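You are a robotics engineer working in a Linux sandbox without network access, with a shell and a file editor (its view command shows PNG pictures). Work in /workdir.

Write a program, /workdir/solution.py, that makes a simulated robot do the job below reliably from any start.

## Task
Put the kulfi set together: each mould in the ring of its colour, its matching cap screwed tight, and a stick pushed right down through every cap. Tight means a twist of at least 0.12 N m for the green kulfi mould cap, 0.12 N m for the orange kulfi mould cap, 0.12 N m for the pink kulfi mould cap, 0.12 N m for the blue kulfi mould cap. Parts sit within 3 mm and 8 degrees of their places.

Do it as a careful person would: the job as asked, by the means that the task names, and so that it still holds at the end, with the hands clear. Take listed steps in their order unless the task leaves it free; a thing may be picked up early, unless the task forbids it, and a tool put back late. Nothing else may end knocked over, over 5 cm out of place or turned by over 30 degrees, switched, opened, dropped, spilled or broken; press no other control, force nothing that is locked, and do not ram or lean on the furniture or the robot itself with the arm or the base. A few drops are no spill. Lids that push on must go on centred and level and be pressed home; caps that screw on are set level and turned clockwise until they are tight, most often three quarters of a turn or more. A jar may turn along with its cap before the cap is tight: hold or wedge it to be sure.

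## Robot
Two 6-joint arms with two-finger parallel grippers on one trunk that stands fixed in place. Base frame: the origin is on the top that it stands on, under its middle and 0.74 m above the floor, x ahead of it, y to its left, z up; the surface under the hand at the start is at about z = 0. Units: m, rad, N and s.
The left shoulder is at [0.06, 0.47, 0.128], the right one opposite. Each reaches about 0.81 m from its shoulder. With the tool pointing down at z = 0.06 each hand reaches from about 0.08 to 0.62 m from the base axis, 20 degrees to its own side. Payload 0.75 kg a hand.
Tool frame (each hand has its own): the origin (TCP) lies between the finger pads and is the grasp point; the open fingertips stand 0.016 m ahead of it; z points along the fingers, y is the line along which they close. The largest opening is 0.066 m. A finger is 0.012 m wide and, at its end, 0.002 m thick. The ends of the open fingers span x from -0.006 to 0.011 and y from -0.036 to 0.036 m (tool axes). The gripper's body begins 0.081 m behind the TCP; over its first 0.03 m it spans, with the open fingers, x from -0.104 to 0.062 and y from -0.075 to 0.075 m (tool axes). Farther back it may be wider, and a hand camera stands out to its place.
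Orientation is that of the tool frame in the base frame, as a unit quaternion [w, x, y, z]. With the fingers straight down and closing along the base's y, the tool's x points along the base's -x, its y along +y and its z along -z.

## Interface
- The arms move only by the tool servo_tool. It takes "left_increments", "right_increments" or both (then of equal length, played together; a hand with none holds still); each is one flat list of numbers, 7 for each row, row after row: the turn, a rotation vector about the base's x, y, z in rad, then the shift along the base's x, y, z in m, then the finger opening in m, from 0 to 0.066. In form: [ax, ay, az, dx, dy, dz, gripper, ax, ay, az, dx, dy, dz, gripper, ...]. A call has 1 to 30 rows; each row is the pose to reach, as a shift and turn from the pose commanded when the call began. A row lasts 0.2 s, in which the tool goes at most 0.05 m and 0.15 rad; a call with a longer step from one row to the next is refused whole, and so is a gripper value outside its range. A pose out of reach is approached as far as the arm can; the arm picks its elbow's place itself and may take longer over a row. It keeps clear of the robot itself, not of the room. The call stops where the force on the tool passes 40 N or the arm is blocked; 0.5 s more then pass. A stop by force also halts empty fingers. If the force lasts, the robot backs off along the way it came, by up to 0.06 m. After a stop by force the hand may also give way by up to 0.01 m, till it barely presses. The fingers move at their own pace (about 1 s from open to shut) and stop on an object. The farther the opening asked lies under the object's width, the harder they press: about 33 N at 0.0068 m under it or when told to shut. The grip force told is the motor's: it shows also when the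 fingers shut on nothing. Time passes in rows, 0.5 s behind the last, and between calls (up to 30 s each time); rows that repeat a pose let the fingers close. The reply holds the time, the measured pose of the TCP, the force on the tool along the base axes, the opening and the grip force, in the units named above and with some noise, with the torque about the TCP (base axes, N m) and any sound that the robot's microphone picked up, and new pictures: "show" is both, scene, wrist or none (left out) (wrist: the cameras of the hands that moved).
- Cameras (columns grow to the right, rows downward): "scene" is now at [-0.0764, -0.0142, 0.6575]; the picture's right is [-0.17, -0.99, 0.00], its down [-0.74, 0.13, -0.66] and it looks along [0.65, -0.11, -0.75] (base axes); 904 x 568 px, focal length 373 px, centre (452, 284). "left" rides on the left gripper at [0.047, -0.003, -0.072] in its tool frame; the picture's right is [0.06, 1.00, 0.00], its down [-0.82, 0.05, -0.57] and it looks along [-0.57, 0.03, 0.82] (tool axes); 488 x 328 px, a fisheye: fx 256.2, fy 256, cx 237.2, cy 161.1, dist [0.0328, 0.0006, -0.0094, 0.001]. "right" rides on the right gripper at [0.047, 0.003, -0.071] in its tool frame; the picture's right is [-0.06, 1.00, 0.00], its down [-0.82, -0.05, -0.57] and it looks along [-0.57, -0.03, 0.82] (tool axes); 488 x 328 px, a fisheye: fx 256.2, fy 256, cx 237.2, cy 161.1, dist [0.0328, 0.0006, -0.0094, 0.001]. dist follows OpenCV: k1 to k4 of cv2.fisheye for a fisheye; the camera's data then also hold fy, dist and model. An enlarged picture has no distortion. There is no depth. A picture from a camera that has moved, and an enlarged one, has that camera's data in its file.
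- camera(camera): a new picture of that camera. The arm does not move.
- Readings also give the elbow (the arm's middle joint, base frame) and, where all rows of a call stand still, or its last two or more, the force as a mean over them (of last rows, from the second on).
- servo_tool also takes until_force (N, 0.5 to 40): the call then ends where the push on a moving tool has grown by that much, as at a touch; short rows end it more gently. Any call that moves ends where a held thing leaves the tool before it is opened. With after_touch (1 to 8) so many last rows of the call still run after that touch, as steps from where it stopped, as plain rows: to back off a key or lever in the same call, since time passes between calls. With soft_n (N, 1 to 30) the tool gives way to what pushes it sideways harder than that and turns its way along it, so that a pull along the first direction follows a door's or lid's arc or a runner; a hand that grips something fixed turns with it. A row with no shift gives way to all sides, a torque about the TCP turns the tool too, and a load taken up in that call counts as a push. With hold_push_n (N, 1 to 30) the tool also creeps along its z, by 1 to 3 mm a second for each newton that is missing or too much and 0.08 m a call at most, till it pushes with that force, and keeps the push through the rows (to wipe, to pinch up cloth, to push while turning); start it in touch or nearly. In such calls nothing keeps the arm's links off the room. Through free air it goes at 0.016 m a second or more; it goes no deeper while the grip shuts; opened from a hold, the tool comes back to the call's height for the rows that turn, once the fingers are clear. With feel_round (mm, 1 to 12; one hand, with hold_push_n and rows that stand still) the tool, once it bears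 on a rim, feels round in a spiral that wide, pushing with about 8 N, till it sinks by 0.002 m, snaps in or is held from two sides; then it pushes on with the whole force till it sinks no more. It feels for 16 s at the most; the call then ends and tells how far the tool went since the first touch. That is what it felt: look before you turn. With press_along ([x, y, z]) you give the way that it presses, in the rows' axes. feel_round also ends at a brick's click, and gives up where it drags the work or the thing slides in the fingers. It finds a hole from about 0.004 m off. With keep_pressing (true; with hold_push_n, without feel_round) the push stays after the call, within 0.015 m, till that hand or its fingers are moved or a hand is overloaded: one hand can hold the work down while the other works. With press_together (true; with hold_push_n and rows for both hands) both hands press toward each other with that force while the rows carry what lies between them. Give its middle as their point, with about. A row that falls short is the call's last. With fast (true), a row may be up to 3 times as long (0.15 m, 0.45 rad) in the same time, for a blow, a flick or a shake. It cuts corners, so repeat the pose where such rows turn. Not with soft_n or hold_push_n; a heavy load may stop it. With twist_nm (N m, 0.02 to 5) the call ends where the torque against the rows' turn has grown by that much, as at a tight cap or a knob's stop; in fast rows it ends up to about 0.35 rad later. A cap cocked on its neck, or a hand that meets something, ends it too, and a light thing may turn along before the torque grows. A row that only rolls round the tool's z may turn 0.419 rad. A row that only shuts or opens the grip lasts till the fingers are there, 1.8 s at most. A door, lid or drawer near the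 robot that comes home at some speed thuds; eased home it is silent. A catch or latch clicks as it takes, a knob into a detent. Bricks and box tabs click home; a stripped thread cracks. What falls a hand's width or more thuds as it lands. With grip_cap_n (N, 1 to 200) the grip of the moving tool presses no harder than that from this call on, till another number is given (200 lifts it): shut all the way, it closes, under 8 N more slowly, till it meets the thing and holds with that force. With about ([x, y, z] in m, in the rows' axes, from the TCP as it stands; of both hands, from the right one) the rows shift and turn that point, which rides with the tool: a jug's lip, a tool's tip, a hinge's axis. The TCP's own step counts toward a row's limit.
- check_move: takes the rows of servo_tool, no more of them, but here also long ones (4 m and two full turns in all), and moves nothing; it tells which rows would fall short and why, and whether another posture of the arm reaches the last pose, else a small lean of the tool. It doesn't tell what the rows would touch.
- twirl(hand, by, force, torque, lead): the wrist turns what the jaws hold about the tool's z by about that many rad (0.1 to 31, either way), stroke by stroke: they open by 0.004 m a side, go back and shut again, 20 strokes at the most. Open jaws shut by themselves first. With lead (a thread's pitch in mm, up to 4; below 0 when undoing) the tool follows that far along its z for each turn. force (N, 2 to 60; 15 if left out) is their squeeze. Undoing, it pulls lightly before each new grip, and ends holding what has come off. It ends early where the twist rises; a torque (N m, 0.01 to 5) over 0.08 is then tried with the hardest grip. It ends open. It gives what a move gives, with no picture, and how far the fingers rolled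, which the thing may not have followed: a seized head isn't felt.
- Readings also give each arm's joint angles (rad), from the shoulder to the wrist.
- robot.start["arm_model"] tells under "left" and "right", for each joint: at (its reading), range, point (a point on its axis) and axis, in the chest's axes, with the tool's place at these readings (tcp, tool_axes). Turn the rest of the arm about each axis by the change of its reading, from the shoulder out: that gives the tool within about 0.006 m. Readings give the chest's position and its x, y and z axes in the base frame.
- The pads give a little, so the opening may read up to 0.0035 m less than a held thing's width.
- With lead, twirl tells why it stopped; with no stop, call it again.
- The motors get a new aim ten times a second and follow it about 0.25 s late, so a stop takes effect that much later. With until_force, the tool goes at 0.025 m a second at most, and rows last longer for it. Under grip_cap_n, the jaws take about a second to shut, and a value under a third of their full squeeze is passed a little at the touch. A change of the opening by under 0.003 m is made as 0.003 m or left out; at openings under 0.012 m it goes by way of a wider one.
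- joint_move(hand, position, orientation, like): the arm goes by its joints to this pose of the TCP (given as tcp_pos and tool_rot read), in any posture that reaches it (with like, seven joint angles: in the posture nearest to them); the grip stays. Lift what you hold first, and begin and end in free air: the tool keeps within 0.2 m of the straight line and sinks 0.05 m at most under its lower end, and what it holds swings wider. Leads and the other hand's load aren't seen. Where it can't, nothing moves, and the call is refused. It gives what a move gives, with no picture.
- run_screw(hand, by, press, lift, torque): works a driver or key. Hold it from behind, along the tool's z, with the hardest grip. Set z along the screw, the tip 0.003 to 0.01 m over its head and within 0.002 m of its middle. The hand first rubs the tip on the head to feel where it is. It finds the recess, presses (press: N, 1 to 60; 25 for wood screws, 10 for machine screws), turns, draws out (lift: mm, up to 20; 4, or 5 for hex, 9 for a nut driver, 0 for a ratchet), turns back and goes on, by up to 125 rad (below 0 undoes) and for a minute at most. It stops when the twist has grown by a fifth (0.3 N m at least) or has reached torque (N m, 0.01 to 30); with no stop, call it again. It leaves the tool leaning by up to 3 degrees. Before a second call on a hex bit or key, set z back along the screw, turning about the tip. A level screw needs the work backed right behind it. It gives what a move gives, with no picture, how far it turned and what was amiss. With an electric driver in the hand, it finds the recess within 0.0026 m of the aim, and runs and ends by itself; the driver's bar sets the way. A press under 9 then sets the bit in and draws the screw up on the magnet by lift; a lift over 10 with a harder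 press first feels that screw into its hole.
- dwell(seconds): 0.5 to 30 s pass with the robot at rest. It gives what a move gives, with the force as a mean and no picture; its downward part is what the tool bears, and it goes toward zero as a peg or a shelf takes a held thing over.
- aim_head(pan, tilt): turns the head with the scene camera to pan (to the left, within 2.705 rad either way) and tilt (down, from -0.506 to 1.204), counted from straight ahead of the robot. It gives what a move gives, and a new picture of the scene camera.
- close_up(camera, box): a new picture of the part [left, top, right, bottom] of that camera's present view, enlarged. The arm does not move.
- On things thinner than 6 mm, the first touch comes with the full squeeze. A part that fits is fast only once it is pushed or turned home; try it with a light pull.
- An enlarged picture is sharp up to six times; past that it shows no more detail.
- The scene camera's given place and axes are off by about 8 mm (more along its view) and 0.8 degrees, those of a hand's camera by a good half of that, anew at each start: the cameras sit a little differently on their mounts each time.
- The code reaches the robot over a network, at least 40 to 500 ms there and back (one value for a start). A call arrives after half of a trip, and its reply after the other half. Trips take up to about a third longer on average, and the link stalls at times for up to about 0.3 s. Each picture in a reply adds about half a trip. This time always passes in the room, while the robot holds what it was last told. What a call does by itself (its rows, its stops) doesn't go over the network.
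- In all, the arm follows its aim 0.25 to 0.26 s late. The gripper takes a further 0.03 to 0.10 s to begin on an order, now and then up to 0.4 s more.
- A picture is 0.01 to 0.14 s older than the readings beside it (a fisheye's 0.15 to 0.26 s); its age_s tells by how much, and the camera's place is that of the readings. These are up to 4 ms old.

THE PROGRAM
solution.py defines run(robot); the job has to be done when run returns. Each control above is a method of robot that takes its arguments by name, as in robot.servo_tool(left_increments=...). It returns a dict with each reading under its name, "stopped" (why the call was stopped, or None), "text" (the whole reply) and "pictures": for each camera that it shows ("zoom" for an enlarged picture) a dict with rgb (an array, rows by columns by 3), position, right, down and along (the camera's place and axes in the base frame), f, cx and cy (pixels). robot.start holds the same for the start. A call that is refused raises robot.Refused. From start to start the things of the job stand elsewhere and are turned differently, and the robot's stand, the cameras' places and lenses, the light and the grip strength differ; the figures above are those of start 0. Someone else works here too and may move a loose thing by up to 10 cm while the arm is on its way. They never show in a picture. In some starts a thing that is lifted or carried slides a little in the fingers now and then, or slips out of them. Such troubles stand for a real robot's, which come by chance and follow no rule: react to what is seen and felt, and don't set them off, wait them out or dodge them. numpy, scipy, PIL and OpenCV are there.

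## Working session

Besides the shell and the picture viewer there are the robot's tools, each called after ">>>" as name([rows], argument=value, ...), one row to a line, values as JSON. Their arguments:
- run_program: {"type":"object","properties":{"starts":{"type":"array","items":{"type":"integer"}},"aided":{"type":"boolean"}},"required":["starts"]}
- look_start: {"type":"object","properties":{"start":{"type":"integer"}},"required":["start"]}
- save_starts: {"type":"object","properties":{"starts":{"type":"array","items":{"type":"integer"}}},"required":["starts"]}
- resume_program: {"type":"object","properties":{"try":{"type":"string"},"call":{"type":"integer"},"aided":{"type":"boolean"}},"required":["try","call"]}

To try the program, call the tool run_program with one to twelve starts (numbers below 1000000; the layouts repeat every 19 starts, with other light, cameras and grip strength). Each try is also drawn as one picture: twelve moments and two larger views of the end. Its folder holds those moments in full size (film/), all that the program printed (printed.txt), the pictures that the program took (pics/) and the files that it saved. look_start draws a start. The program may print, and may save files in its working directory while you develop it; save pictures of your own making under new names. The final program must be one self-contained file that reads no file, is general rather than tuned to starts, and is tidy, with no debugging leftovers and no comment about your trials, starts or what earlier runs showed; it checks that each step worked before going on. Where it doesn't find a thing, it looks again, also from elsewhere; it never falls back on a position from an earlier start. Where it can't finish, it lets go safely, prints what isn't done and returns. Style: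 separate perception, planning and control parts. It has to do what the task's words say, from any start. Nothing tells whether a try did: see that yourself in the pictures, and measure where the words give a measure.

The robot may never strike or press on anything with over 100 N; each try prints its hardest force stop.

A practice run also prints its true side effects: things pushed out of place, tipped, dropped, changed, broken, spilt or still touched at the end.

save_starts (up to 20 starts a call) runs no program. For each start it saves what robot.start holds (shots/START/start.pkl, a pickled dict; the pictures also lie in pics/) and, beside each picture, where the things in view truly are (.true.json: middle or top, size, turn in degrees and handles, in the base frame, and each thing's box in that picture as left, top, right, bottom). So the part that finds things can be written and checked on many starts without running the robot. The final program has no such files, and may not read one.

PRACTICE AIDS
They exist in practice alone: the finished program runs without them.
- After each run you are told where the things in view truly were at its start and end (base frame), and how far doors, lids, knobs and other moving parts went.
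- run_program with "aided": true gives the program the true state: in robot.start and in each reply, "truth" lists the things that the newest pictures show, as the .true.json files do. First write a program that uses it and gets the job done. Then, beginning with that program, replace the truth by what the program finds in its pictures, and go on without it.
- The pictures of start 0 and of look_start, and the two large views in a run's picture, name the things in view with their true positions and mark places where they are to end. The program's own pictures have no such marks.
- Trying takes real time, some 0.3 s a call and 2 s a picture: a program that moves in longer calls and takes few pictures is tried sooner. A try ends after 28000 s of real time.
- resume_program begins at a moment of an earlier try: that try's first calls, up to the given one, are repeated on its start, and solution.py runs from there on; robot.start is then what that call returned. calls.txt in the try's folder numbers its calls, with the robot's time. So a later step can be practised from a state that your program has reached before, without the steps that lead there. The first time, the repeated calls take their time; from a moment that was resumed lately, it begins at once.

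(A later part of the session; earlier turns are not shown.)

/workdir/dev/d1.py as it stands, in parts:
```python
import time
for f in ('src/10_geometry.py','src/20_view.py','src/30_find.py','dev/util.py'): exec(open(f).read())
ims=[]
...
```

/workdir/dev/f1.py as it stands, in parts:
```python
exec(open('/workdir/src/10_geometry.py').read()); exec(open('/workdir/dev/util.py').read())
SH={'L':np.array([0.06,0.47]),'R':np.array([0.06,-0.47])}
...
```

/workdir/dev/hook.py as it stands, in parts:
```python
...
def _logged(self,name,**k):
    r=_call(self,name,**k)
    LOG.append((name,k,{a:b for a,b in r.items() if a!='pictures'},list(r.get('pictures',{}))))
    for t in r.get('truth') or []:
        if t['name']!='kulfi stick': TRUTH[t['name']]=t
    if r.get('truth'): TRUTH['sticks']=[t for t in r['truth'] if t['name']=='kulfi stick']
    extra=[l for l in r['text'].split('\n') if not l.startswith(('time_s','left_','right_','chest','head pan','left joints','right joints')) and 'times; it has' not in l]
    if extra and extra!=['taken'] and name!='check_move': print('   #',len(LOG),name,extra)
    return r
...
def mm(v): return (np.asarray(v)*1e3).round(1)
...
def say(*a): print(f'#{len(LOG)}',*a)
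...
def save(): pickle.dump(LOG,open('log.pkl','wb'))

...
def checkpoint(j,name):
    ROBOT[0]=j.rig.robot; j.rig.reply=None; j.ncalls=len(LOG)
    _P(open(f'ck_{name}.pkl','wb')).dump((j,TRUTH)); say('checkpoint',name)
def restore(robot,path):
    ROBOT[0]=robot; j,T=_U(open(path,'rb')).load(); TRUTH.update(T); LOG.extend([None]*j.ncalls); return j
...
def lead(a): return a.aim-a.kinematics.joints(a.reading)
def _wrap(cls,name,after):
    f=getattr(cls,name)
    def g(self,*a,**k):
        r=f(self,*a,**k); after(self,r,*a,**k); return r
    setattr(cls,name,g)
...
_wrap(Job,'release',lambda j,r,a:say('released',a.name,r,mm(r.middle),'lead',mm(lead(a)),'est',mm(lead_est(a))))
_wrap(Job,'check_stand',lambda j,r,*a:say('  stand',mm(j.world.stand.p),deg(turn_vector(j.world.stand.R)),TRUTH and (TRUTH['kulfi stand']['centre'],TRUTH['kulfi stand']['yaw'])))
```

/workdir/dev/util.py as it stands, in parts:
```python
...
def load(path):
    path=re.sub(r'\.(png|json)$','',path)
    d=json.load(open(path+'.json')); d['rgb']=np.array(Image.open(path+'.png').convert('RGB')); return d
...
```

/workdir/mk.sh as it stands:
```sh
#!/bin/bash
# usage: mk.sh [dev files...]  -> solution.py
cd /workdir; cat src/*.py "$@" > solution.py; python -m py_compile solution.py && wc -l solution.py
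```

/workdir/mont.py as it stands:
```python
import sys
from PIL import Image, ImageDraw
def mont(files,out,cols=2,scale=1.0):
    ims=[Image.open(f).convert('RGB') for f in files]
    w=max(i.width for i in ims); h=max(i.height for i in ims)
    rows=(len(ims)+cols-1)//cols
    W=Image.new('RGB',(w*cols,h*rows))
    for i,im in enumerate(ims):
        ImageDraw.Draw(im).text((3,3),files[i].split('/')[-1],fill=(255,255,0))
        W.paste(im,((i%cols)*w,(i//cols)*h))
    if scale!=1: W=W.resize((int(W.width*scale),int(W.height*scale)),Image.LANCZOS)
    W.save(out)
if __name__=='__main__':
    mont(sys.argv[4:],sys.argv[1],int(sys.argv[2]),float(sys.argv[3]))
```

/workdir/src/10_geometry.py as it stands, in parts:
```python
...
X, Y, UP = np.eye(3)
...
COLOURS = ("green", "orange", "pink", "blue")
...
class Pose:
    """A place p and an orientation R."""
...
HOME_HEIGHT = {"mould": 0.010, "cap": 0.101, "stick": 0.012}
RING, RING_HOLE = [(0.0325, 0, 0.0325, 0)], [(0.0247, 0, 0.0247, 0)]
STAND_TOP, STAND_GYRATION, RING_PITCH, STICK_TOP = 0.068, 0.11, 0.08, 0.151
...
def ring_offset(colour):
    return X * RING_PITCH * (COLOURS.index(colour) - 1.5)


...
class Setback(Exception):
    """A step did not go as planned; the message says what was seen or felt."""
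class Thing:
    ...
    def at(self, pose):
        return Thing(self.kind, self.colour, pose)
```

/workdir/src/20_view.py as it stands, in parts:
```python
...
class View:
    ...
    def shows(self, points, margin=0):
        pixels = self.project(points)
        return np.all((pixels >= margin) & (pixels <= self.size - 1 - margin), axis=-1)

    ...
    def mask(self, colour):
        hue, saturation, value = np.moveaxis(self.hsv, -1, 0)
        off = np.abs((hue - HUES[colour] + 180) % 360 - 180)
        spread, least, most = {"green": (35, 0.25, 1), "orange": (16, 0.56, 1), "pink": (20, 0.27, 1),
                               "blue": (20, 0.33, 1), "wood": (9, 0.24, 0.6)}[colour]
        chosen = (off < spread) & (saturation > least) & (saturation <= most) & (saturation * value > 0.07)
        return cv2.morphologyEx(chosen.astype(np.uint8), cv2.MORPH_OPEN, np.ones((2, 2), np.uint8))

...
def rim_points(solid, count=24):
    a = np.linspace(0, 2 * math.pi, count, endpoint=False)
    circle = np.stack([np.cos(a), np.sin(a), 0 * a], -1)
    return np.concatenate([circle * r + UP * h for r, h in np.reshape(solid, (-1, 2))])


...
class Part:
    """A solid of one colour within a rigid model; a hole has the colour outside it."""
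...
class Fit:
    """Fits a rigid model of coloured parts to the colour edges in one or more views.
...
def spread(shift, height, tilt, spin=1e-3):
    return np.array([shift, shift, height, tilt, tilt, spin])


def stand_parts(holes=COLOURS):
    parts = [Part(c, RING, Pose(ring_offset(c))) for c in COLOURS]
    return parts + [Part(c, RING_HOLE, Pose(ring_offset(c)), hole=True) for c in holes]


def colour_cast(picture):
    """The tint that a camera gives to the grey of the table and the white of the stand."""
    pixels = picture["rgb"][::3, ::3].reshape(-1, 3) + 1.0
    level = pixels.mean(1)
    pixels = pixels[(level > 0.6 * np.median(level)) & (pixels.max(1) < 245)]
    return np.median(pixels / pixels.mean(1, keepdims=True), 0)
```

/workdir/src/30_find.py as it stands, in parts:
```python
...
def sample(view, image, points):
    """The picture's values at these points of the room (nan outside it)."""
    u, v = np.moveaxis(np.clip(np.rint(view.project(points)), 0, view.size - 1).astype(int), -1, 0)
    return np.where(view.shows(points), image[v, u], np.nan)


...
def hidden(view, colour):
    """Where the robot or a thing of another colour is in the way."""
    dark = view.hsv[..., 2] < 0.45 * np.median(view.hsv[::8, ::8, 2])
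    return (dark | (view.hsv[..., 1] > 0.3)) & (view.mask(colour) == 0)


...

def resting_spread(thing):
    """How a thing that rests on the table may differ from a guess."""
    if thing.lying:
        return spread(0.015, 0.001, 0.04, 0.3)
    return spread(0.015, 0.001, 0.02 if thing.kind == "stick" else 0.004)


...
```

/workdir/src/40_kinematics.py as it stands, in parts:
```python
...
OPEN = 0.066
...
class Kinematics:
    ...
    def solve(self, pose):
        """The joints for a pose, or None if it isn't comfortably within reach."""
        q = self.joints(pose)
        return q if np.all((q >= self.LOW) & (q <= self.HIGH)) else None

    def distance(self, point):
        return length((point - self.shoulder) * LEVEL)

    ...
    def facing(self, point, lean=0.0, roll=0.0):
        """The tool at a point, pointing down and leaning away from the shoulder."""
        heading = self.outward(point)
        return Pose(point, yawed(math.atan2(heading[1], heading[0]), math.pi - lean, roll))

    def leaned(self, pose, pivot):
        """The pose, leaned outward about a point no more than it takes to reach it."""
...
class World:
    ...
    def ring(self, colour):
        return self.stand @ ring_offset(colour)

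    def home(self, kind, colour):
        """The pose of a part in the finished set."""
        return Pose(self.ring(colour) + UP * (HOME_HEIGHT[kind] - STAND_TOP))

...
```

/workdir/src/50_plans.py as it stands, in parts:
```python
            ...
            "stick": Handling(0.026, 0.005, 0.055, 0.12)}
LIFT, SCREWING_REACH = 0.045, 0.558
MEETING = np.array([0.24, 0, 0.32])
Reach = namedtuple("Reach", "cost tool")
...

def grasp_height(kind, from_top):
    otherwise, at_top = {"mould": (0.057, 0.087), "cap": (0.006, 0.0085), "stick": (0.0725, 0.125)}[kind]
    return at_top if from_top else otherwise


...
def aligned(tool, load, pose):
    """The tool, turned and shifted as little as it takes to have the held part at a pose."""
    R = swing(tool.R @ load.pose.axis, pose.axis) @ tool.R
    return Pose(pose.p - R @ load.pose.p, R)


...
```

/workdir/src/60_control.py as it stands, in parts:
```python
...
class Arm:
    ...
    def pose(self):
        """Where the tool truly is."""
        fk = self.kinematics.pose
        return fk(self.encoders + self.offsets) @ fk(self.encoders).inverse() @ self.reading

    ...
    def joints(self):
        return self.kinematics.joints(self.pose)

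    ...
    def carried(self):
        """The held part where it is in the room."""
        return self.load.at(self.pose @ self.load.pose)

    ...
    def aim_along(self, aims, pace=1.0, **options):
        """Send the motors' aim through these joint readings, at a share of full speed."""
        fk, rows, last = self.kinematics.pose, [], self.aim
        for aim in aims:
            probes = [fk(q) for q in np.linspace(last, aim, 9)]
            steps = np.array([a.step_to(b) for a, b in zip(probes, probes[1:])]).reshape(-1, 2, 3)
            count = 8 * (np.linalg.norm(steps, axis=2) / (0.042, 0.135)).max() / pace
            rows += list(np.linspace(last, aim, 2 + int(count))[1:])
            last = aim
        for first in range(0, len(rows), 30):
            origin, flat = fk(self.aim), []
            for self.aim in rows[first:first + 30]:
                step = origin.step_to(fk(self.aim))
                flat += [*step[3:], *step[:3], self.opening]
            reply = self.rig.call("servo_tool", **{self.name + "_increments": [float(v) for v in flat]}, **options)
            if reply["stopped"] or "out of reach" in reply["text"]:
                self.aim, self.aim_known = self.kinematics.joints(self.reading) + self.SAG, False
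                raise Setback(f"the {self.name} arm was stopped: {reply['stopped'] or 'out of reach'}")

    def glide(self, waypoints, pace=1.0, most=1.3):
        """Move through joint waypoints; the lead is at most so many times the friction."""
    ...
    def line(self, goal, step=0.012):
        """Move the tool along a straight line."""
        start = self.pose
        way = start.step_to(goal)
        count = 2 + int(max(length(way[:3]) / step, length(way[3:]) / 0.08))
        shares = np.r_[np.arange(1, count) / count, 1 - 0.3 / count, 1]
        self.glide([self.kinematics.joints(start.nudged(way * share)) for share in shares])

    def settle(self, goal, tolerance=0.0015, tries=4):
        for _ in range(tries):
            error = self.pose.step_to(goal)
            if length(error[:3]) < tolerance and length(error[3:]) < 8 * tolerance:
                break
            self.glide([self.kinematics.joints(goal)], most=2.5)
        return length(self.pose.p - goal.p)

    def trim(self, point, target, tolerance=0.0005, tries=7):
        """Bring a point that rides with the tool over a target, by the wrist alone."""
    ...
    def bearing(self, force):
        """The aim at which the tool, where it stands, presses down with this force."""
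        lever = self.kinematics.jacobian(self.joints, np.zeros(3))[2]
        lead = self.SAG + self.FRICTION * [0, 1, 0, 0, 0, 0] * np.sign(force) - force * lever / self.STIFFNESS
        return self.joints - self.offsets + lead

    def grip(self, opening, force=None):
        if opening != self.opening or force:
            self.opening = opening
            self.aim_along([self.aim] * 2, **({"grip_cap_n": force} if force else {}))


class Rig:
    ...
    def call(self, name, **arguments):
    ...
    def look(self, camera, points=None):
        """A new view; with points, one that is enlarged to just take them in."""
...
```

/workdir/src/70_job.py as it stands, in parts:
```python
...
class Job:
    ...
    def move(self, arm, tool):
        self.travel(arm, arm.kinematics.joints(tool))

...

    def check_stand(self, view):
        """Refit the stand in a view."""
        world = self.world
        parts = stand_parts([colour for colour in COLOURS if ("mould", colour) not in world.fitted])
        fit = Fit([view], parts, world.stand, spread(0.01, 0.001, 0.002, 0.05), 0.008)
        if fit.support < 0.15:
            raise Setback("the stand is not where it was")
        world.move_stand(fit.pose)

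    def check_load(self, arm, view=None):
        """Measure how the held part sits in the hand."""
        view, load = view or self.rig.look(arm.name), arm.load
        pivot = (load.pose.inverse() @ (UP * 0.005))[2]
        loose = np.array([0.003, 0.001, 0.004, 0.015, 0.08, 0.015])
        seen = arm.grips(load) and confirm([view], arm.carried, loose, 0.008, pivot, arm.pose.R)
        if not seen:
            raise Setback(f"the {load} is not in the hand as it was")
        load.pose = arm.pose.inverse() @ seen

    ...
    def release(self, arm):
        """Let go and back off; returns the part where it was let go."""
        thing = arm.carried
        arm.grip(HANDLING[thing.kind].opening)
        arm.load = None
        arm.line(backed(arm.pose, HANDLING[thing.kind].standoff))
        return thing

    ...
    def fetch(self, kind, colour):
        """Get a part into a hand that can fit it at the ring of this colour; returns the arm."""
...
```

```bash
cd /workdir; python - <<'E'
p='src/70_job.py'; s=open(p).read()
s=s.replace('''        fit = Fit([view], parts, world.stand, spread(0.01, 0.001, 0.002, 0.05), 0.008)
''','''        fit = Fit([view], parts, world.stand, spread(0.01, 0.002, 1e-4, 0.05), 0.008)
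''')
s+='''
    def set_cap_on(self, arm, colour):
        """Lower the held cap over its mould's neck."""
        world, kinematics = self.world, arm.kinematics

        def above(height):
            point = world.home("cap", colour).p + UP * (CAP_THREAD + height)
            tool = kinematics.facing(point, 0, -ROLL_LIMIT)
            return kinematics.leaned(tool + -(tool.R @ arm.load.pose.p), point)

        self.move(arm, above(0.08))
        view = self.rig.look(arm.name)
        self.check_load(arm, view)
        self.check_stand(view)
        arm.line(above(0.014))
        arm.settle(above(0.011))
        neck = world.home("cap", colour).p + UP * CAP_THREAD
        arm.trim(arm.load.pose.p, neck)
        q = arm.joints
        q[1] += (arm.carried.pose.p[2] - neck[2] + 0.004) / kinematics.distance(neck)
        arm.glide([q])
        return arm.carried.pose.p - neck
'''
open(p,'w').write(s)
p='src/50_plans.py'; s=open(p).read()
s=s.replace("LIFT, SCREWING_REACH = 0.045, 0.558\n","LIFT, SCREWING_REACH, ROLL_LIMIT = 0.045, 0.558, 2.8\n")
open(p,'w').write(s)
p='src/10_geometry.py'; s=open(p).read()
s=s.replace("RING, RING_HOLE =","CAP_THREAD = 0.006\nRING, RING_HOLE =")
open(p,'w').write(s)
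p='dev/hook.py'; s=open(p).read()
s=s.replace("list(r.get('pictures',{}))))","list(r.get('pictures',{})),{n:a.aim.copy() for n,a in self.arms.items()}))")
open(p,'w').write(s)
E
cat > dev/e10.py <<'E'
def tr(j,c):
    j.rig.call('camera',camera='scene')
    m,k=TRUTH[f'{c} kulfi mould'],TRUTH[f'{c} kulfi mould cap']
    return f"cap {k['centre']} yaw {k['yaw']} tilt {k['tilt']} mould {m['centre']} yaw {m['yaw']} tilt {m['tilt']} rel {(k['yaw']-m['yaw']+180)%360-180}"
def st(a): return f"z {a.pose.p[2]*1e3:.1f} xy {mm(a.pose.p[:2])} q6 {a.joints[5]:.2f} F {a.force} T {a.torque} gap {a.gap} lead {mm(lead(a))}"
def roll(a,to,force,sink=0,pace=1):
    A=a.bearing(force); A[5]=a.aim[5]; B=A.copy(); B[5]=to; B[1]+=sink/a.kinematics.distance(a.pose.p)
    a.aim_along([A,B],pace)
def unload(a):
    A=a.joints-a.offsets+a.SAG; a.aim_along([A])
def run(robot):
    j=restore(robot,'/workdir/runs/016_start7/ck_moulds.pkl')
    try:
        for c in ('green','pink','orange'):
            a=j.fetch('cap',c)
            say('set on',mm(j.set_cap_on(a,c)),st(a)); say(tr(j,c))
            for k in range(2):
                for to in (-1,1,2.8): roll(a,to,4,0.001); say(' roll',st(a))
                say(tr(j,c))
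                unload(a); a.grip(OPEN); say(' open',st(a)); roll_to=a.aim.copy(); roll_to[5]=-2.8; a.aim_along([roll_to]); say(' back',st(a)); a.grip(0,200); say(' shut',st(a))
            say(tr(j,c)); checkpoint(j,c)
            for to,f in ((-1.8,5),(-0.8,10),(0,14),(0.8,18),(1.6,22),(2.4,26)):
                roll(a,to,f); say(' press',f,st(a)); say(tr(j,c))
            unload(a); t=j.release(a); say(tr(j,c)); j.world.fitted['cap',c]=t.at(j.world.home('cap',c))
    except Setback as e: say('SETBACK',e)
    save()
E
./mk.sh dev/hook.py dev/e10.py
```

```text
1518 solution.py
```

>>> resume_program(try="016_start7", call=223, aided=true)

```text
start 7: the program ran to its end; ended at 461 s after 14 calls; force stops 0; side effects: kulfi green cap is still touched; picture: runs/017_start7/film.png
truly, at the start (base frame, m): kulfi stand middle [0.349, -0.055, 0.034], turned -91.0 degrees; green kulfi mould middle [0.428, -0.276, 0.051], turned -106.0 degrees; kulfi stick middle [0.216, -0.045, 0.079], turned -84.0 degrees; orange kulfi mould middle [0.461, 0.208, 0.051], turned -76.0 degrees; kulfi stick middle [0.22, -0.081, 0.079], turned -84.0 degrees; pink kulfi mould middle [0.428, 0.334, 0.051], turned -90.0 degrees; kulfi stick middle [0.223, -0.117, 0.079], turned -84.0 degrees; blue kulfi mould middle [0.543, -0.329, 0.051], turned -52.0 degrees; kulfi stick middle [0.227, -0.152, 0.079], turned -84.0 degrees; green kulfi mould cap middle [0.373, 0.206, 0.01], turned 4.0 degrees; orange kulfi mould cap middle [0.305, -0.401, 0.01], turned 157.0 degrees; pink kulfi mould cap middle [0.2, -0.266, 0.01], turned 55.0 degrees; blue kulfi mould cap middle [0.251, 0.343, 0.01], turned 7.0 degrees; stick block middle [0.219, -0.097, 0.018], turned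 -84.0 degrees; leaflet middle [0.599, -0.051, 0.133], turned -88.0 degrees
truly, at the end (base frame, m): kulfi stand middle [0.349, -0.055, 0.034], turned -91.0 degrees; green kulfi mould middle [0.349, 0.066, 0.061], turned -55.0 degrees; kulfi stick middle [0.216, -0.045, 0.079], turned -84.0 degrees; orange kulfi mould middle [0.348, -0.016, 0.061], turned -36.0 degrees; kulfi stick middle [0.22, -0.081, 0.079], turned -84.0 degrees; pink kulfi mould middle [0.347, -0.094, 0.061], turned 39.0 degrees; kulfi stick middle [0.223, -0.117, 0.079], turned -84.0 degrees; blue kulfi mould middle [0.346, -0.175, 0.061], turned 101.0 degrees; kulfi stick middle [0.227, -0.152, 0.079], turned -84.0 degrees; green kulfi mould cap middle [0.352, 0.066, 0.199], turned 152.0 degrees; orange kulfi mould cap middle [0.305, -0.401, 0.01], turned 157.0 degrees; pink kulfi mould cap middle [0.2, -0.266, 0.01], turned 55.0 degrees; blue kulfi mould cap middle [0.251, 0.343, 0.01], turned 7.0 degrees; stick block middle [0.219, -0.097, 0.018], turned -84.0 degrees; leaflet middle [0.599, -0.051, 0.133], turned -88.0 degrees
#226   see green cap OK moved [-4.7 -0.3 -2. ] turn 0.1 sup 0.15 share 1.00 err ([3.9, 5.6, -3.1], 'tilt', 0.0, 0)
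#229   see green cap OK moved [-0.3 -0.2  0.7] turn 0.2 sup 0.14 share 1.00 err ([3.6, 5.4, -2.4], 'tilt', 0.2, 0)
#231 grasped left green cap pad [ 2.  -0.   9.8] lean (-0.3, -0.0) gap 0.0508 q [-0.69  0.37  1.81  0.    0.96  0.04] lead [ 1.8 -8.4  0.9  3.4 -2.2 -3.7] est [ 6.7  0.  -3.8 24.1 -3.6 -1. ]
#234   see green cap OK moved [1.1 0.3 0.7] turn 1.9 sup 0.13 share 0.99 err ([3.6, 5.1, -1.7], 'tilt', 2.3, 0)
#234   in hand left green cap pad [1.4 1.  9.1] lean (-2.1, -0.7) gap 0.0508
#237   see green cap OK moved [-0.2  0.1  0. ] turn 1.5 sup 0.11 share 0.99 err ([5.2, 5.5, -2.1], 'tilt', 1.4, 0)
#237   in hand left green cap pad [1.3 1.2 9.1] lean (-1.5, 0.6) gap 0.0508
#237 SETBACK the stand is not where it was
```

```bash
cd /workdir; ls runs/017_start7/pics; python mont.py v/a.png 2 1.4 $(ls runs/017_start7/pics/*left.png | tail -4)
```

```text
268_left.json
268_left.png
272_left.json
272_left.png
277_left.json
277_left.png
280_left.json
280_left.png
```

View /workdir/v/a.png

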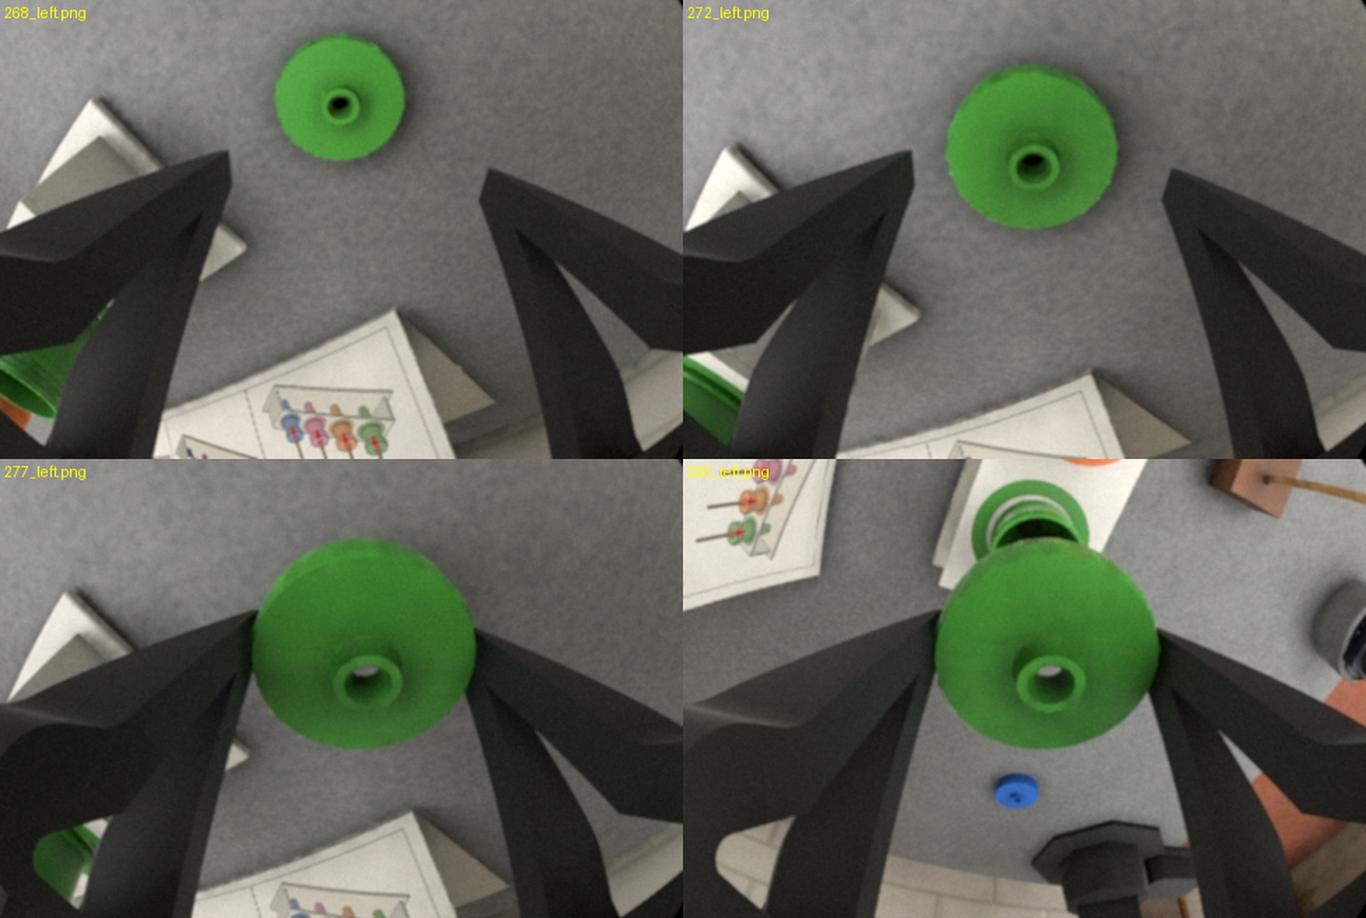

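```bash
cd /workdir; python - <<'E'
p='src/20_view.py'; s=open(p).read()
a=s.index('def stand_parts'); b=s.index('def colour_cast')
s=s[:a]+'''def stand_parts(origin=0.0):
    places = {colour: Pose(ring_offset(colour) - origin) for colour in COLOURS}
    return [Part(c, solid, places[c], solid is RING_HOLE) for c in COLOURS for solid in (RING, RING_HOLE)]


'''+s[b:]
open(p,'w').write(s)
p='src/30_find.py'; s=open(p).read()
s=s.replace('''def resting_spread''','''def confirm_ring(view, stand, colour):
    """How far from its expected place a ring of the stand is seen, or None if it isn't there."""
    guess = stand @ Pose(ring_offset(colour))
    fit = Fit([view], stand_parts(ring_offset(colour)), guess, spread(0.01, 0.002, 1e-4, 0.01), 0.008)
    paint = fit.pose @ rim_points([(0.0286, 0, 0.0286, 0)], 24)
    shown, covered = (np.nansum(sample(view, image, paint)) for image in (view.mask(colour), hidden(view, colour)))
    return fit.pose.p - guess.p if fit.support > 0.07 and shown > 0.8 * (view.shows(paint).sum() - covered) else None


def resting_spread''')
open(p,'w').write(s)
p='src/50_plans.py'; s=open(p).read()
s=s.replace('''def grasp_height(''','''def plan_look(kinematics, point, roll, sight):
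    """The least leaning pose of the tool that has a point at `sight` in its axes."""
    for lean in np.radians(np.arange(0, 70, 2)):
        tool = kinematics.facing(point, lean, roll) @ Pose(-np.array(sight))
        if kinematics.solve(tool) is not None:
            return tool
    raise Setback("a place is too far off to look at")


def grasp_height(''')
open(p,'w').write(s)
p='src/70_job.py'; s=open(p).read()
a=s.index('    def check_stand'); b=s.index('    def check_load')
s=s[:a]+'''    def sight_home(self, view, kind, colour):
        """A part's place in the set, as a hand's camera sees it."""
        shift = confirm_ring(view, self.world.stand, colour)
        if shift is None:
            raise Setback("the stand is not where it was")
        return self.world.home(kind, colour) + shift

'''+s[b:]
s=s.replace('''        self.check_stand(view)
        tool = aligned(reach.tool, arm.load, world.home("mould", colour))
''','''        tool = aligned(reach.tool, arm.load, self.sight_home(view, "mould", colour))
''')
a=s.index('    def set_cap_on')
s=s[:a]+'''    def set_cap_on(self, arm, colour):
        """Lower the held cap over its mould's neck."""
        kinematics = arm.kinematics
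        self.move(arm, plan_look(kinematics, self.world.ring(colour), -ROLL_LIMIT, (0.024, 0, 0.13)))
        view = self.rig.look(arm.name)
        self.check_load(arm, view)
        neck = self.sight_home(view, "cap", colour).p + UP * CAP_THREAD

        def above(height):
            tool = kinematics.facing(neck + UP * height, 0, -ROLL_LIMIT)
            return kinematics.leaned(tool + -(tool.R @ arm.load.pose.p), tool.p)

        arm.line(above(0.014))
        arm.settle(above(0.011))
        arm.trim(arm.load.pose.p, neck)
        q = arm.joints
        q[1] += (arm.carried.pose.p[2] - neck[2] + 0.004) / kinematics.distance(neck)
        arm.glide([q])
        return arm.carried.pose.p - neck
'''
open(p,'w').write(s)
p='dev/hook.py'; s=open(p).read()
a=s.index("_wrap(Job,'check_stand'")
s=s[:a]+"_wrap(Job,'sight_home',lambda j,r,v,k,c:say('  ring',c,'shift',mm(r.p-j.world.home(k,c).p)))\n"
open(p,'w').write(s)
E
./mk.sh dev/hook.py dev/e10.py
```

```text
1531 solution.py
```

>>> resume_program(try="016_start7", call=223, aided=true)

```text
start 7: the program ran to its end; ended at 540 s after 54 calls; force stops 1, the hardest at 46 N; side effects: kulfi stand is still touched; kulfi green is still touched; kulfi green cap is still touched; picture: runs/018_start7/film.png
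truly, at the start (base frame, m): kulfi stand middle [0.349, -0.055, 0.034], turned -91.0 degrees; green kulfi mould middle [0.428, -0.276, 0.051], turned -106.0 degrees; kulfi stick middle [0.216, -0.045, 0.079], turned -84.0 degrees; orange kulfi mould middle [0.461, 0.208, 0.051], turned -76.0 degrees; kulfi stick middle [0.22, -0.081, 0.079], turned -84.0 degrees; pink kulfi mould middle [0.428, 0.334, 0.051], turned -90.0 degrees; kulfi stick middle [0.223, -0.117, 0.079], turned -84.0 degrees; blue kulfi mould middle [0.543, -0.329, 0.051], turned -52.0 degrees; kulfi stick middle [0.227, -0.152, 0.079], turned -84.0 degrees; green kulfi mould cap middle [0.373, 0.206, 0.01], turned 4.0 degrees; orange kulfi mould cap middle [0.305, -0.401, 0.01], turned 157.0 degrees; pink kulfi mould cap middle [0.2, -0.266, 0.01], turned 55.0 degrees; blue kulfi mould cap middle [0.251, 0.343, 0.01], turned 7.0 degrees; stick block middle [0.219, -0.097, 0.018], turned -84.0 degrees; leaflet middle [0.599, -0.051, 0.133], turned -88.0 degrees
truly, at the end (base frame, m): kulfi stand middle [0.349, -0.055, 0.034], turned -91.0 degrees; green kulfi mould middle [0.351, 0.067, 0.064], turned 42.0 degrees; kulfi stick middle [0.216, -0.045, 0.079], turned -84.0 degrees; orange kulfi mould middle [0.349, -0.016, 0.061], turned -36.0 degrees; kulfi stick middle [0.22, -0.081, 0.079], turned -84.0 degrees; pink kulfi mould middle [0.348, -0.094, 0.061], turned 39.0 degrees; kulfi stick middle [0.223, -0.117, 0.079], turned -84.0 degrees; blue kulfi mould middle [0.347, -0.175, 0.061], turned 101.0 degrees; kulfi stick middle [0.227, -0.152, 0.079], turned -84.0 degrees; green kulfi mould cap middle [0.358, 0.068, 0.115], turned -38.0 degrees; orange kulfi mould cap middle [0.305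, -0.401, 0.01], turned 157.0 degrees; pink kulfi mould cap middle [0.2, -0.266, 0.01], turned 55.0 degrees; blue kulfi mould cap middle [0.251, 0.343, 0.01], turned 7.0 degrees; stick block middle [0.219, -0.097, 0.018], turned -84.0 degrees; leaflet middle [0.599, -0.051, 0.133], turned -88.0 degrees
.2  68.7] q6 1.00 F [-1.5  3.3  7.8] T [-0.03 -0.15  0.15] gap 0.0488 lead [-1.2  9.1 -7.8 -5.4  3.9 10.1]
#259  roll z 107.6 xy [359.4  67.3] q6 2.80 F [ 0.1 -0.6 11.3] T [ 0.14 -0.13  0.08] gap 0.0475 lead [ 0.5  5.3  1.5 -2.8  0.4 13.5]
#260 cap [0.352, 0.064, 0.113] yaw -141.0 tilt 1 mould [0.351, 0.064, 0.061] yaw -148.0 tilt 1 rel 7.0
#262  open z 107.6 xy [359.9  66.8] q6 2.80 F [ 0.1 -0.8  1.5] T [0.05 0.07 0.03] gap 0.0656 lead [ -0.2 -11.4 -10.2  -0.    0.6  -2.2]
#264  back z 106.6 xy [359.   67.3] q6 -2.78 F [-0.6  2.1  0.7] T [ 0.02  0.04 -0.04] gap 0.0656 lead [ -0.1 -12.3 -12.2   2.   -1.5 -10.6]
#265  shut z 106.5 xy [358.9  66.9] q6 -2.78 F [-0.9  0.8  0.6] T [0.05 0.07 0.  ] gap 0.0475 lead [  0.5 -11.8 -13.4   2.    1.1  -3. ]
#266 cap [0.353, 0.065, 0.113] yaw -142.0 tilt 1 mould [0.351, 0.065, 0.062] yaw -149.0 tilt 1 rel 7.0
#266 checkpoint green
#267  press 5 z 103.2 xy [357.  67.] q6 -1.80 F [-1.4 -0.2 12.3] T [ 0.18 -0.04  0.17] gap 0.0466 lead [ 1.8  7.3 -4.7  1.8 -5.3 10.8]
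#268 cap [0.352, 0.064, 0.112] yaw 158.0 tilt 0 mould [0.352, 0.064, 0.061] yaw -157.0 tilt 0 rel -45.0
#269  press 10 z 97.9 xy [358.5  69. ] q6 -0.80 F [-2.2  5.8 14.3] T [-0.13 -0.09  0.15] gap 0.0458 lead [-4.8 14.4  6.4 -1.5 -6.8 10.1]
#270 cap [0.352, 0.065, 0.112] yaw 100.0 tilt 0 mould [0.352, 0.065, 0.061] yaw 167.0 tilt 0 rel -67.0
#271  press 14 z 87.8 xy [357.8  68.3] q6 0.00 F [ 1.8 -1.7 14.8] T [-0.21  0.06  0.19] gap 0.0436 lead [-0.1 18.   8.   2.9  3.8 13. ]
#272 cap [0.352, 0.065, 0.112] yaw 55.0 tilt 0 mould [0.351, 0.065, 0.061] yaw 127.0 tilt 0 rel -72.0
#273  press 18 z 85.0 xy [357.1  69.9] q6 0.79 F [-2.6  2.8 27. ] T [ 0.22 -0.4   0.41] gap 0.0429 lead [  1.1  41.5  15.8  -6.  -11.4  24.1]
#274 cap [0.353, 0.067, 0.113] yaw 9.0 tilt 3 mould [0.35, 0.066, 0.062] yaw 82.0 tilt 3 rel -73.0
#275  press 22 z 85.3 xy [360.8  72. ] q6 1.59 F [-3.2  3.9 32.3] T [-0.06 -0.54  0.45] gap 0.0427 lead [-6.3 56.  25.2 -8.5 -7.8 25.8]
#276 cap [0.358, 0.068, 0.115] yaw -37.0 tilt 8 mould [0.351, 0.067, 0.064] yaw 42.0 tilt 8 rel -79.0
   # 277 servo_tool ['stops so far: 1, the hardest at 46 N', 'stopped in row 3 (left hand): the force on the tool passed its limit at 46 N (the readings are from after the stop); the commanded pose is now the measured one']
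#277 SETBACK the left arm was stopped: stopped in row 3 (left hand): the force on the tool passed its limit at 46 N (the readings are from after the stop); the commanded pose is now the measured one
```

```bash
cd /workdir; cut -c1-200 runs/018_start7/printed.txt | head -26
```

```text
#226   see green cap OK moved [-4.6 -0.3 -1.9] turn 0.1 sup 0.15 share 1.00 err ([4.0, 5.6, -3.0], 'tilt', 0.0, 0)
#229   see green cap OK moved [-0.3 -0.2  0.6] turn 0.2 sup 0.14 share 1.00 err ([3.7, 5.4, -2.4], 'tilt', 0.2, 0)
#231 grasped left green cap pad [ 1.9 -0.  10.4] lean (-0.1, -0.0) gap 0.0508 q [-0.69  0.37  1.81  0.    0.96  0.04] lead [-2.4 -7.1 -0.8 -1.4  0.   0.5] est [-4.6  1.3 -0.8  0.2  1.6 -4. ]
#234   see green cap OK moved [1.2 0.3 1.3] turn 2.0 sup 0.13 share 0.99 err ([3.6, 5.1, -2.1], 'tilt', 1.9, 0)
#234   in hand left green cap pad [1.3 1.  9.1] lean (-2.0, -0.6) gap 0.0508
#237   see green cap OK moved [-0.2  0.   0. ] turn 1.2 sup 0.11 share 0.99 err ([4.7, 5.6, -2.1], 'tilt', 1.5, 0)
#237   in hand left green cap pad [1.2 1.2 9.1] lean (-1.5, 0.5) gap 0.0508
#237   ring green shift [-0.1 -0.7  1. ]
#246 set on [1.1 0.1 1.4] z 126.8 xy [358.1  71.1] q6 -2.80 F [-3.2  5.2  6.5] T [-0.02  0.09 -0.06] gap 0.0508 lead [-1.6  3.5 -7.7 -0.7 -0.8 -3.4]
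#247 cap [0.352, 0.066, 0.121] yaw 151.0 tilt 2 mould [0.349, 0.066, 0.061] yaw -55.0 tilt 0 rel -154.0
#248  roll z 119.0 xy [356.9  69.2] q6 -1.00 F [-1.2  0.7  4.6] T [-0.26 -0.11  0.07] gap 0.0491 lead [ 3.4 -1.2 -8.   1.2  6.9 12.4]
#249  roll z 116.8 xy [358.1  69.4] q6 1.00 F [-2.1  2.5  8.1] T [ 0.04 -0.16  0.09] gap 0.0491 lead [-1.4  4.7  0.9 -2.6 -5.1 13. ]
#250  roll z 115.4 xy [358.1  69. ] q6 2.81 F [-3.4  2.7  8.8] T [-0.03 -0.09  0.11] gap 0.0493 lead [ 0.5 10.  -5.2 -0.8  0.7  6.5]
#251 cap [0.352, 0.065, 0.115] yaw -179.0 tilt 0 mould [0.351, 0.066, 0.061] yaw -147.0 tilt 0 rel -32.0
#253  open z 115.5 xy [357.9  69.3] q6 2.81 F [-1.2  1.9 -0.7] T [-0.09 -0.01  0.01] gap 0.066 lead [  0.4 -10.3 -11.9  -1.   -2.8  -0.6]
#255  back z 114.0 xy [358.   69.5] q6 -2.78 F [-2.2  3.  -0.3] T [-0.05  0.   -0.05] gap 0.066 lead [ -0.  -12.2 -13.7  -1.   -1.1  -9.5]
#256  shut z 113.8 xy [358.4  68.4] q6 -2.79 F [-0.3  0.1 -0.2] T [-0.02  0.04  0.02] gap 0.0493 lead [  0.6 -12.8 -13.2  -1.    4.1   0.1]
#257  roll z 112.0 xy [356.7  68.1] q6 -1.00 F [-2.2  0.9 10.7] T [0.07 0.05 0.11] gap 0.0491 lead [ 1.1  6.8 -1.3  4.1 -9.  10.3]
#258  roll z 109.4 xy [358.2  68.7] q6 1.00 F [-1.5  3.3  7.8] T [-0.03 -0.15  0.15] gap 0.0488 lead [-1.2  9.1 -7.8 -5.4  3.9 10.1]
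#259  roll z 107.6 xy [359.4  67.3] q6 2.80 F [ 0.1 -0.6 11.3] T [ 0.14 -0.13  0.08] gap 0.0475 lead [ 0.5  5.3  1.5 -2.8  0.4 13.5]
#260 cap [0.352, 0.064, 0.113] yaw -141.0 tilt 1 mould [0.351, 0.064, 0.061] yaw -148.0 tilt 1 rel 7.0
#262  open z 107.6 xy [359.9  66.8] q6 2.80 F [ 0.1 -0.8  1.5] T [0.05 0.07 0.03] gap 0.0656 lead [ -0.2 -11.4 -10.2  -0.    0.6  -2.2]
#264  back z 106.6 xy [359.   67.3] q6 -2.78 F [-0.6  2.1  0.7] T [ 0.02  0.04 -0.04] gap 0.0656 lead [ -0.1 -12.3 -12.2   2.   -1.5 -10.6]
#265  shut z 106.5 xy [358.9  66.9] q6 -2.78 F [-0.9  0.8  0.6] T [0.05 0.07 0.  ] gap 0.0475 lead [  0.5 -11.8 -13.4   2.    1.1  -3. ]
#266 cap [0.353, 0.065, 0.113] yaw -142.0 tilt 1 mould [0.351, 0.065, 0.062] yaw -149.0 tilt 1 rel 7.0
#266 checkpoint green
```

```bash
cd /workdir; python - <<'E'
p='src/60_control.py'; s=open(p).read()
s=s.replace('''                self.aim, self.aim_known = self.kinematics.joints(self.reading) + self.SAG, False
''','''                self.aim, self.aim_known = self.kinematics.joints(self.reading), False
''')
open(p,'w').write(s)
s=open('dev/e10.py').read(); open('dev/cx.py','w').write(s[:s.index('def run')])
E
cat > dev/e11.py <<'E'
def run(robot):
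    j=restore(robot,'/workdir/runs/018_start7/ck_green.pkl'); c='green'; a=j.arms[0]; K=a.kinematics
    try:
        a.grip(OPEN); top=K.facing(np.r_[a.pose.p[:2],0.137],0,-2.78); a.line(top); a.grip(0.036); say(st(a)); say(tr(j,c))
        q=a.joints; q[1]+=0.008/0.5; a.glide([q]); say('down',st(a))
        for to,f in ((-1.8,6),(-1.2,10),(-0.6,14),(0,18),(0.6,22),(1.2,25)):
            roll(a,to,f,pace=0.5); say(' press',f,st(a)); say(tr(j,c))
        for tw in (0.08,0.12,0.16,0.2,0.25):
            A=a.bearing(25); A[5]=a.aim[5]; a.aim_along([A]); B=A.copy(); B[5]+=0.3
            try: a.aim_along([B],0.2,twist_nm=tw); say('no stop',tw,st(a))
            except Setback as e: say('stop',tw,st(a))
            say(tr(j,c))
        unload(a); a.line(a.pose+UP*0.02); say(tr(j,c))
    except Setback as e: say('SETBACK',e)
    save()
E
./mk.sh dev/hook.py dev/cx.py dev/e11.py
```

```text
1530 solution.py
```

>>> resume_program(try="018_start7", call=266, aided=true)

```text
start 7: the program ran to its end; ended at 550 s after 16 calls; force stops 1, the hardest at 43 N; side effects: kulfi green cap is still touched; picture: runs/019_start7/film.png
truly, at the start (base frame, m): kulfi stand middle [0.349, -0.055, 0.034], turned -91.0 degrees; green kulfi mould middle [0.428, -0.276, 0.051], turned -106.0 degrees; kulfi stick middle [0.216, -0.045, 0.079], turned -84.0 degrees; orange kulfi mould middle [0.461, 0.208, 0.051], turned -76.0 degrees; kulfi stick middle [0.22, -0.081, 0.079], turned -84.0 degrees; pink kulfi mould middle [0.428, 0.334, 0.051], turned -90.0 degrees; kulfi stick middle [0.223, -0.117, 0.079], turned -84.0 degrees; blue kulfi mould middle [0.543, -0.329, 0.051], turned -52.0 degrees; kulfi stick middle [0.227, -0.152, 0.079], turned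 -84.0 degrees; green kulfi mould cap middle [0.373, 0.206, 0.01], turned 4.0 degrees; orange kulfi mould cap middle [0.305, -0.401, 0.01], turned 157.0 degrees; pink kulfi mould cap middle [0.2, -0.266, 0.01], turned 55.0 degrees; blue kulfi mould cap middle [0.251, 0.343, 0.01], turned 7.0 degrees; stick block middle [0.219, -0.097, 0.018], turned -84.0 degrees; leaflet middle [0.599, -0.051, 0.133], turned -88.0 degrees
truly, at the end (base frame, m): kulfi stand middle [0.349, -0.055, 0.034], turned -91.0 degrees; green kulfi mould middle [0.351, 0.067, 0.062], turned 178.0 degrees; kulfi stick middle [0.216, -0.045, 0.079], turned -84.0 degrees; orange kulfi mould middle [0.349, -0.016, 0.061], turned -36.0 degrees; kulfi stick middle [0.22, -0.081, 0.079], turned -84.0 degrees; pink kulfi mould middle [0.348, -0.094, 0.061], turned 39.0 degrees; kulfi stick middle [0.223, -0.117, 0.079], turned -84.0 degrees; blue kulfi mould middle [0.346, -0.175, 0.061], turned 101.0 degrees; kulfi stick middle [0.227, -0.152, 0.079], turned -84.0 degrees; green kulfi mould cap middle [0.353, 0.066, 0.112], turned 14.0 degrees; orange kulfi mould cap middle [0.305, -0.401, 0.01], turned 157.0 degrees; pink kulfi mould cap middle [0.2, -0.266, 0.01], turned 55.0 degrees; blue kulfi mould cap middle [0.251, 0.343, 0.01], turned 7.0 degrees; stick block middle [0.219, -0.097, 0.018], turned -84.0 degrees; leaflet middle [0.599, -0.051, 0.133], turned -88.0 degrees
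#269 z 131.4 xy [358.8  65.7] q6 -2.78 F [ 1.2 -1.4 -0.4] T [-0.06  0.08  0.05] gap 0.0469 lead [  2.8 -32.6 -15.5   1.2  -1.1   3.2]
#270 cap [0.352, 0.064, 0.113] yaw -141.0 tilt 0 mould [0.352, 0.064, 0.061] yaw -148.0 tilt 0 rel 7.0
#271 down z 130.8 xy [359.3  64.6] q6 -2.78 F [-4.1  6.6  7.5] T [-0.09 -0.04  0.01] gap 0.0469 lead [ 3.3  6.7 -7.5  1.2 -4.2  3.7]
#272  press 6 z 129.6 xy [356.3  64.5] q6 -1.79 F [-1.5  0.9 16.3] T [0.25 0.16 0.08] gap 0.0469 lead [  2.9  12.8  -0.5   5.5 -10.8   8.2]
#273 cap [0.352, 0.063, 0.112] yaw 162.0 tilt 1 mould [0.352, 0.064, 0.061] yaw -148.0 tilt 1 rel -50.0
#274  press 10 z 129.0 xy [355.3  65.7] q6 -1.20 F [-4.8  6.2 17.4] T [-0.15 -0.05  0.15] gap 0.0469 lead [ 0.2 25.5  4.   1.8 -7.8 10.4]
#275 cap [0.352, 0.063, 0.112] yaw 128.0 tilt 1 mould [0.352, 0.064, 0.061] yaw -148.0 tilt 0 rel -84.0
#276  press 14 z 128.4 xy [355.1  67.8] q6 -0.60 F [-1.8  3.7 23. ] T [-0.14  0.08  0.09] gap 0.0469 lead [ -1.1  34.7  12.2  -0.5 -11.3  10.3]
#277 cap [0.352, 0.063, 0.112] yaw 94.0 tilt 0 mould [0.352, 0.064, 0.061] yaw -148.0 tilt 0 rel -118.0
#278  press 18 z 127.7 xy [356.2  69.4] q6 0.00 F [-2.2  2.3 26.6] T [ 0.15 -0.12  0.25] gap 0.0469 lead [-2.9 43.2 21.1  0.1 -9.5 13.4]
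#279 cap [0.352, 0.064, 0.111] yaw 60.0 tilt 0 mould [0.352, 0.064, 0.061] yaw -149.0 tilt 0 rel -151.0
#280  press 22 z 127.8 xy [358.9  72.6] q6 0.60 F [-0.7  3.1 35.3] T [ 0.07 -0.54  0.36] gap 0.0469 lead [ -4.2  54.3  28.7  -8.2 -12.8  16.2]
#281 cap [0.353, 0.066, 0.111] yaw 26.0 tilt 1 mould [0.352, 0.066, 0.061] yaw -170.0 tilt 1 rel -164.0
   # 282 servo_tool ['stops so far: 1, the hardest at 43 N', 'stopped in row 6 (left hand): the force on the tool passed its limit at 43 N (the readings are from after the stop); the commanded pose is now the measured one']
#282 SETBACK the left arm was stopped: stopped in row 6 (left hand): the force on the tool passed its limit at 43 N (the readings are from after the stop); the commanded pose is now the measured one
```

```bash
cd /workdir; cut -c1-260 runs/019_start7/printed.txt | head -8
```

```text
#269 z 131.4 xy [358.8  65.7] q6 -2.78 F [ 1.2 -1.4 -0.4] T [-0.06  0.08  0.05] gap 0.0469 lead [  2.8 -32.6 -15.5   1.2  -1.1   3.2]
#270 cap [0.352, 0.064, 0.113] yaw -141.0 tilt 0 mould [0.352, 0.064, 0.061] yaw -148.0 tilt 0 rel 7.0
#271 down z 130.8 xy [359.3  64.6] q6 -2.78 F [-4.1  6.6  7.5] T [-0.09 -0.04  0.01] gap 0.0469 lead [ 3.3  6.7 -7.5  1.2 -4.2  3.7]
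#272  press 6 z 129.6 xy [356.3  64.5] q6 -1.79 F [-1.5  0.9 16.3] T [0.25 0.16 0.08] gap 0.0469 lead [  2.9  12.8  -0.5   5.5 -10.8   8.2]
#273 cap [0.352, 0.063, 0.112] yaw 162.0 tilt 1 mould [0.352, 0.064, 0.061] yaw -148.0 tilt 1 rel -50.0
#274  press 10 z 129.0 xy [355.3  65.7] q6 -1.20 F [-4.8  6.2 17.4] T [-0.15 -0.05  0.15] gap 0.0469 lead [ 0.2 25.5  4.   1.8 -7.8 10.4]
#275 cap [0.352, 0.063, 0.112] yaw 128.0 tilt 1 mould [0.352, 0.064, 0.061] yaw -148.0 tilt 0 rel -84.0
#276  press 14 z 128.4 xy [355.1  67.8] q6 -0.60 F [-1.8  3.7 23. ] T [-0.14  0.08  0.09] gap 0.0469 lead [ -1.1  34.7  12.2  -0.5 -11.3  10.3]
```

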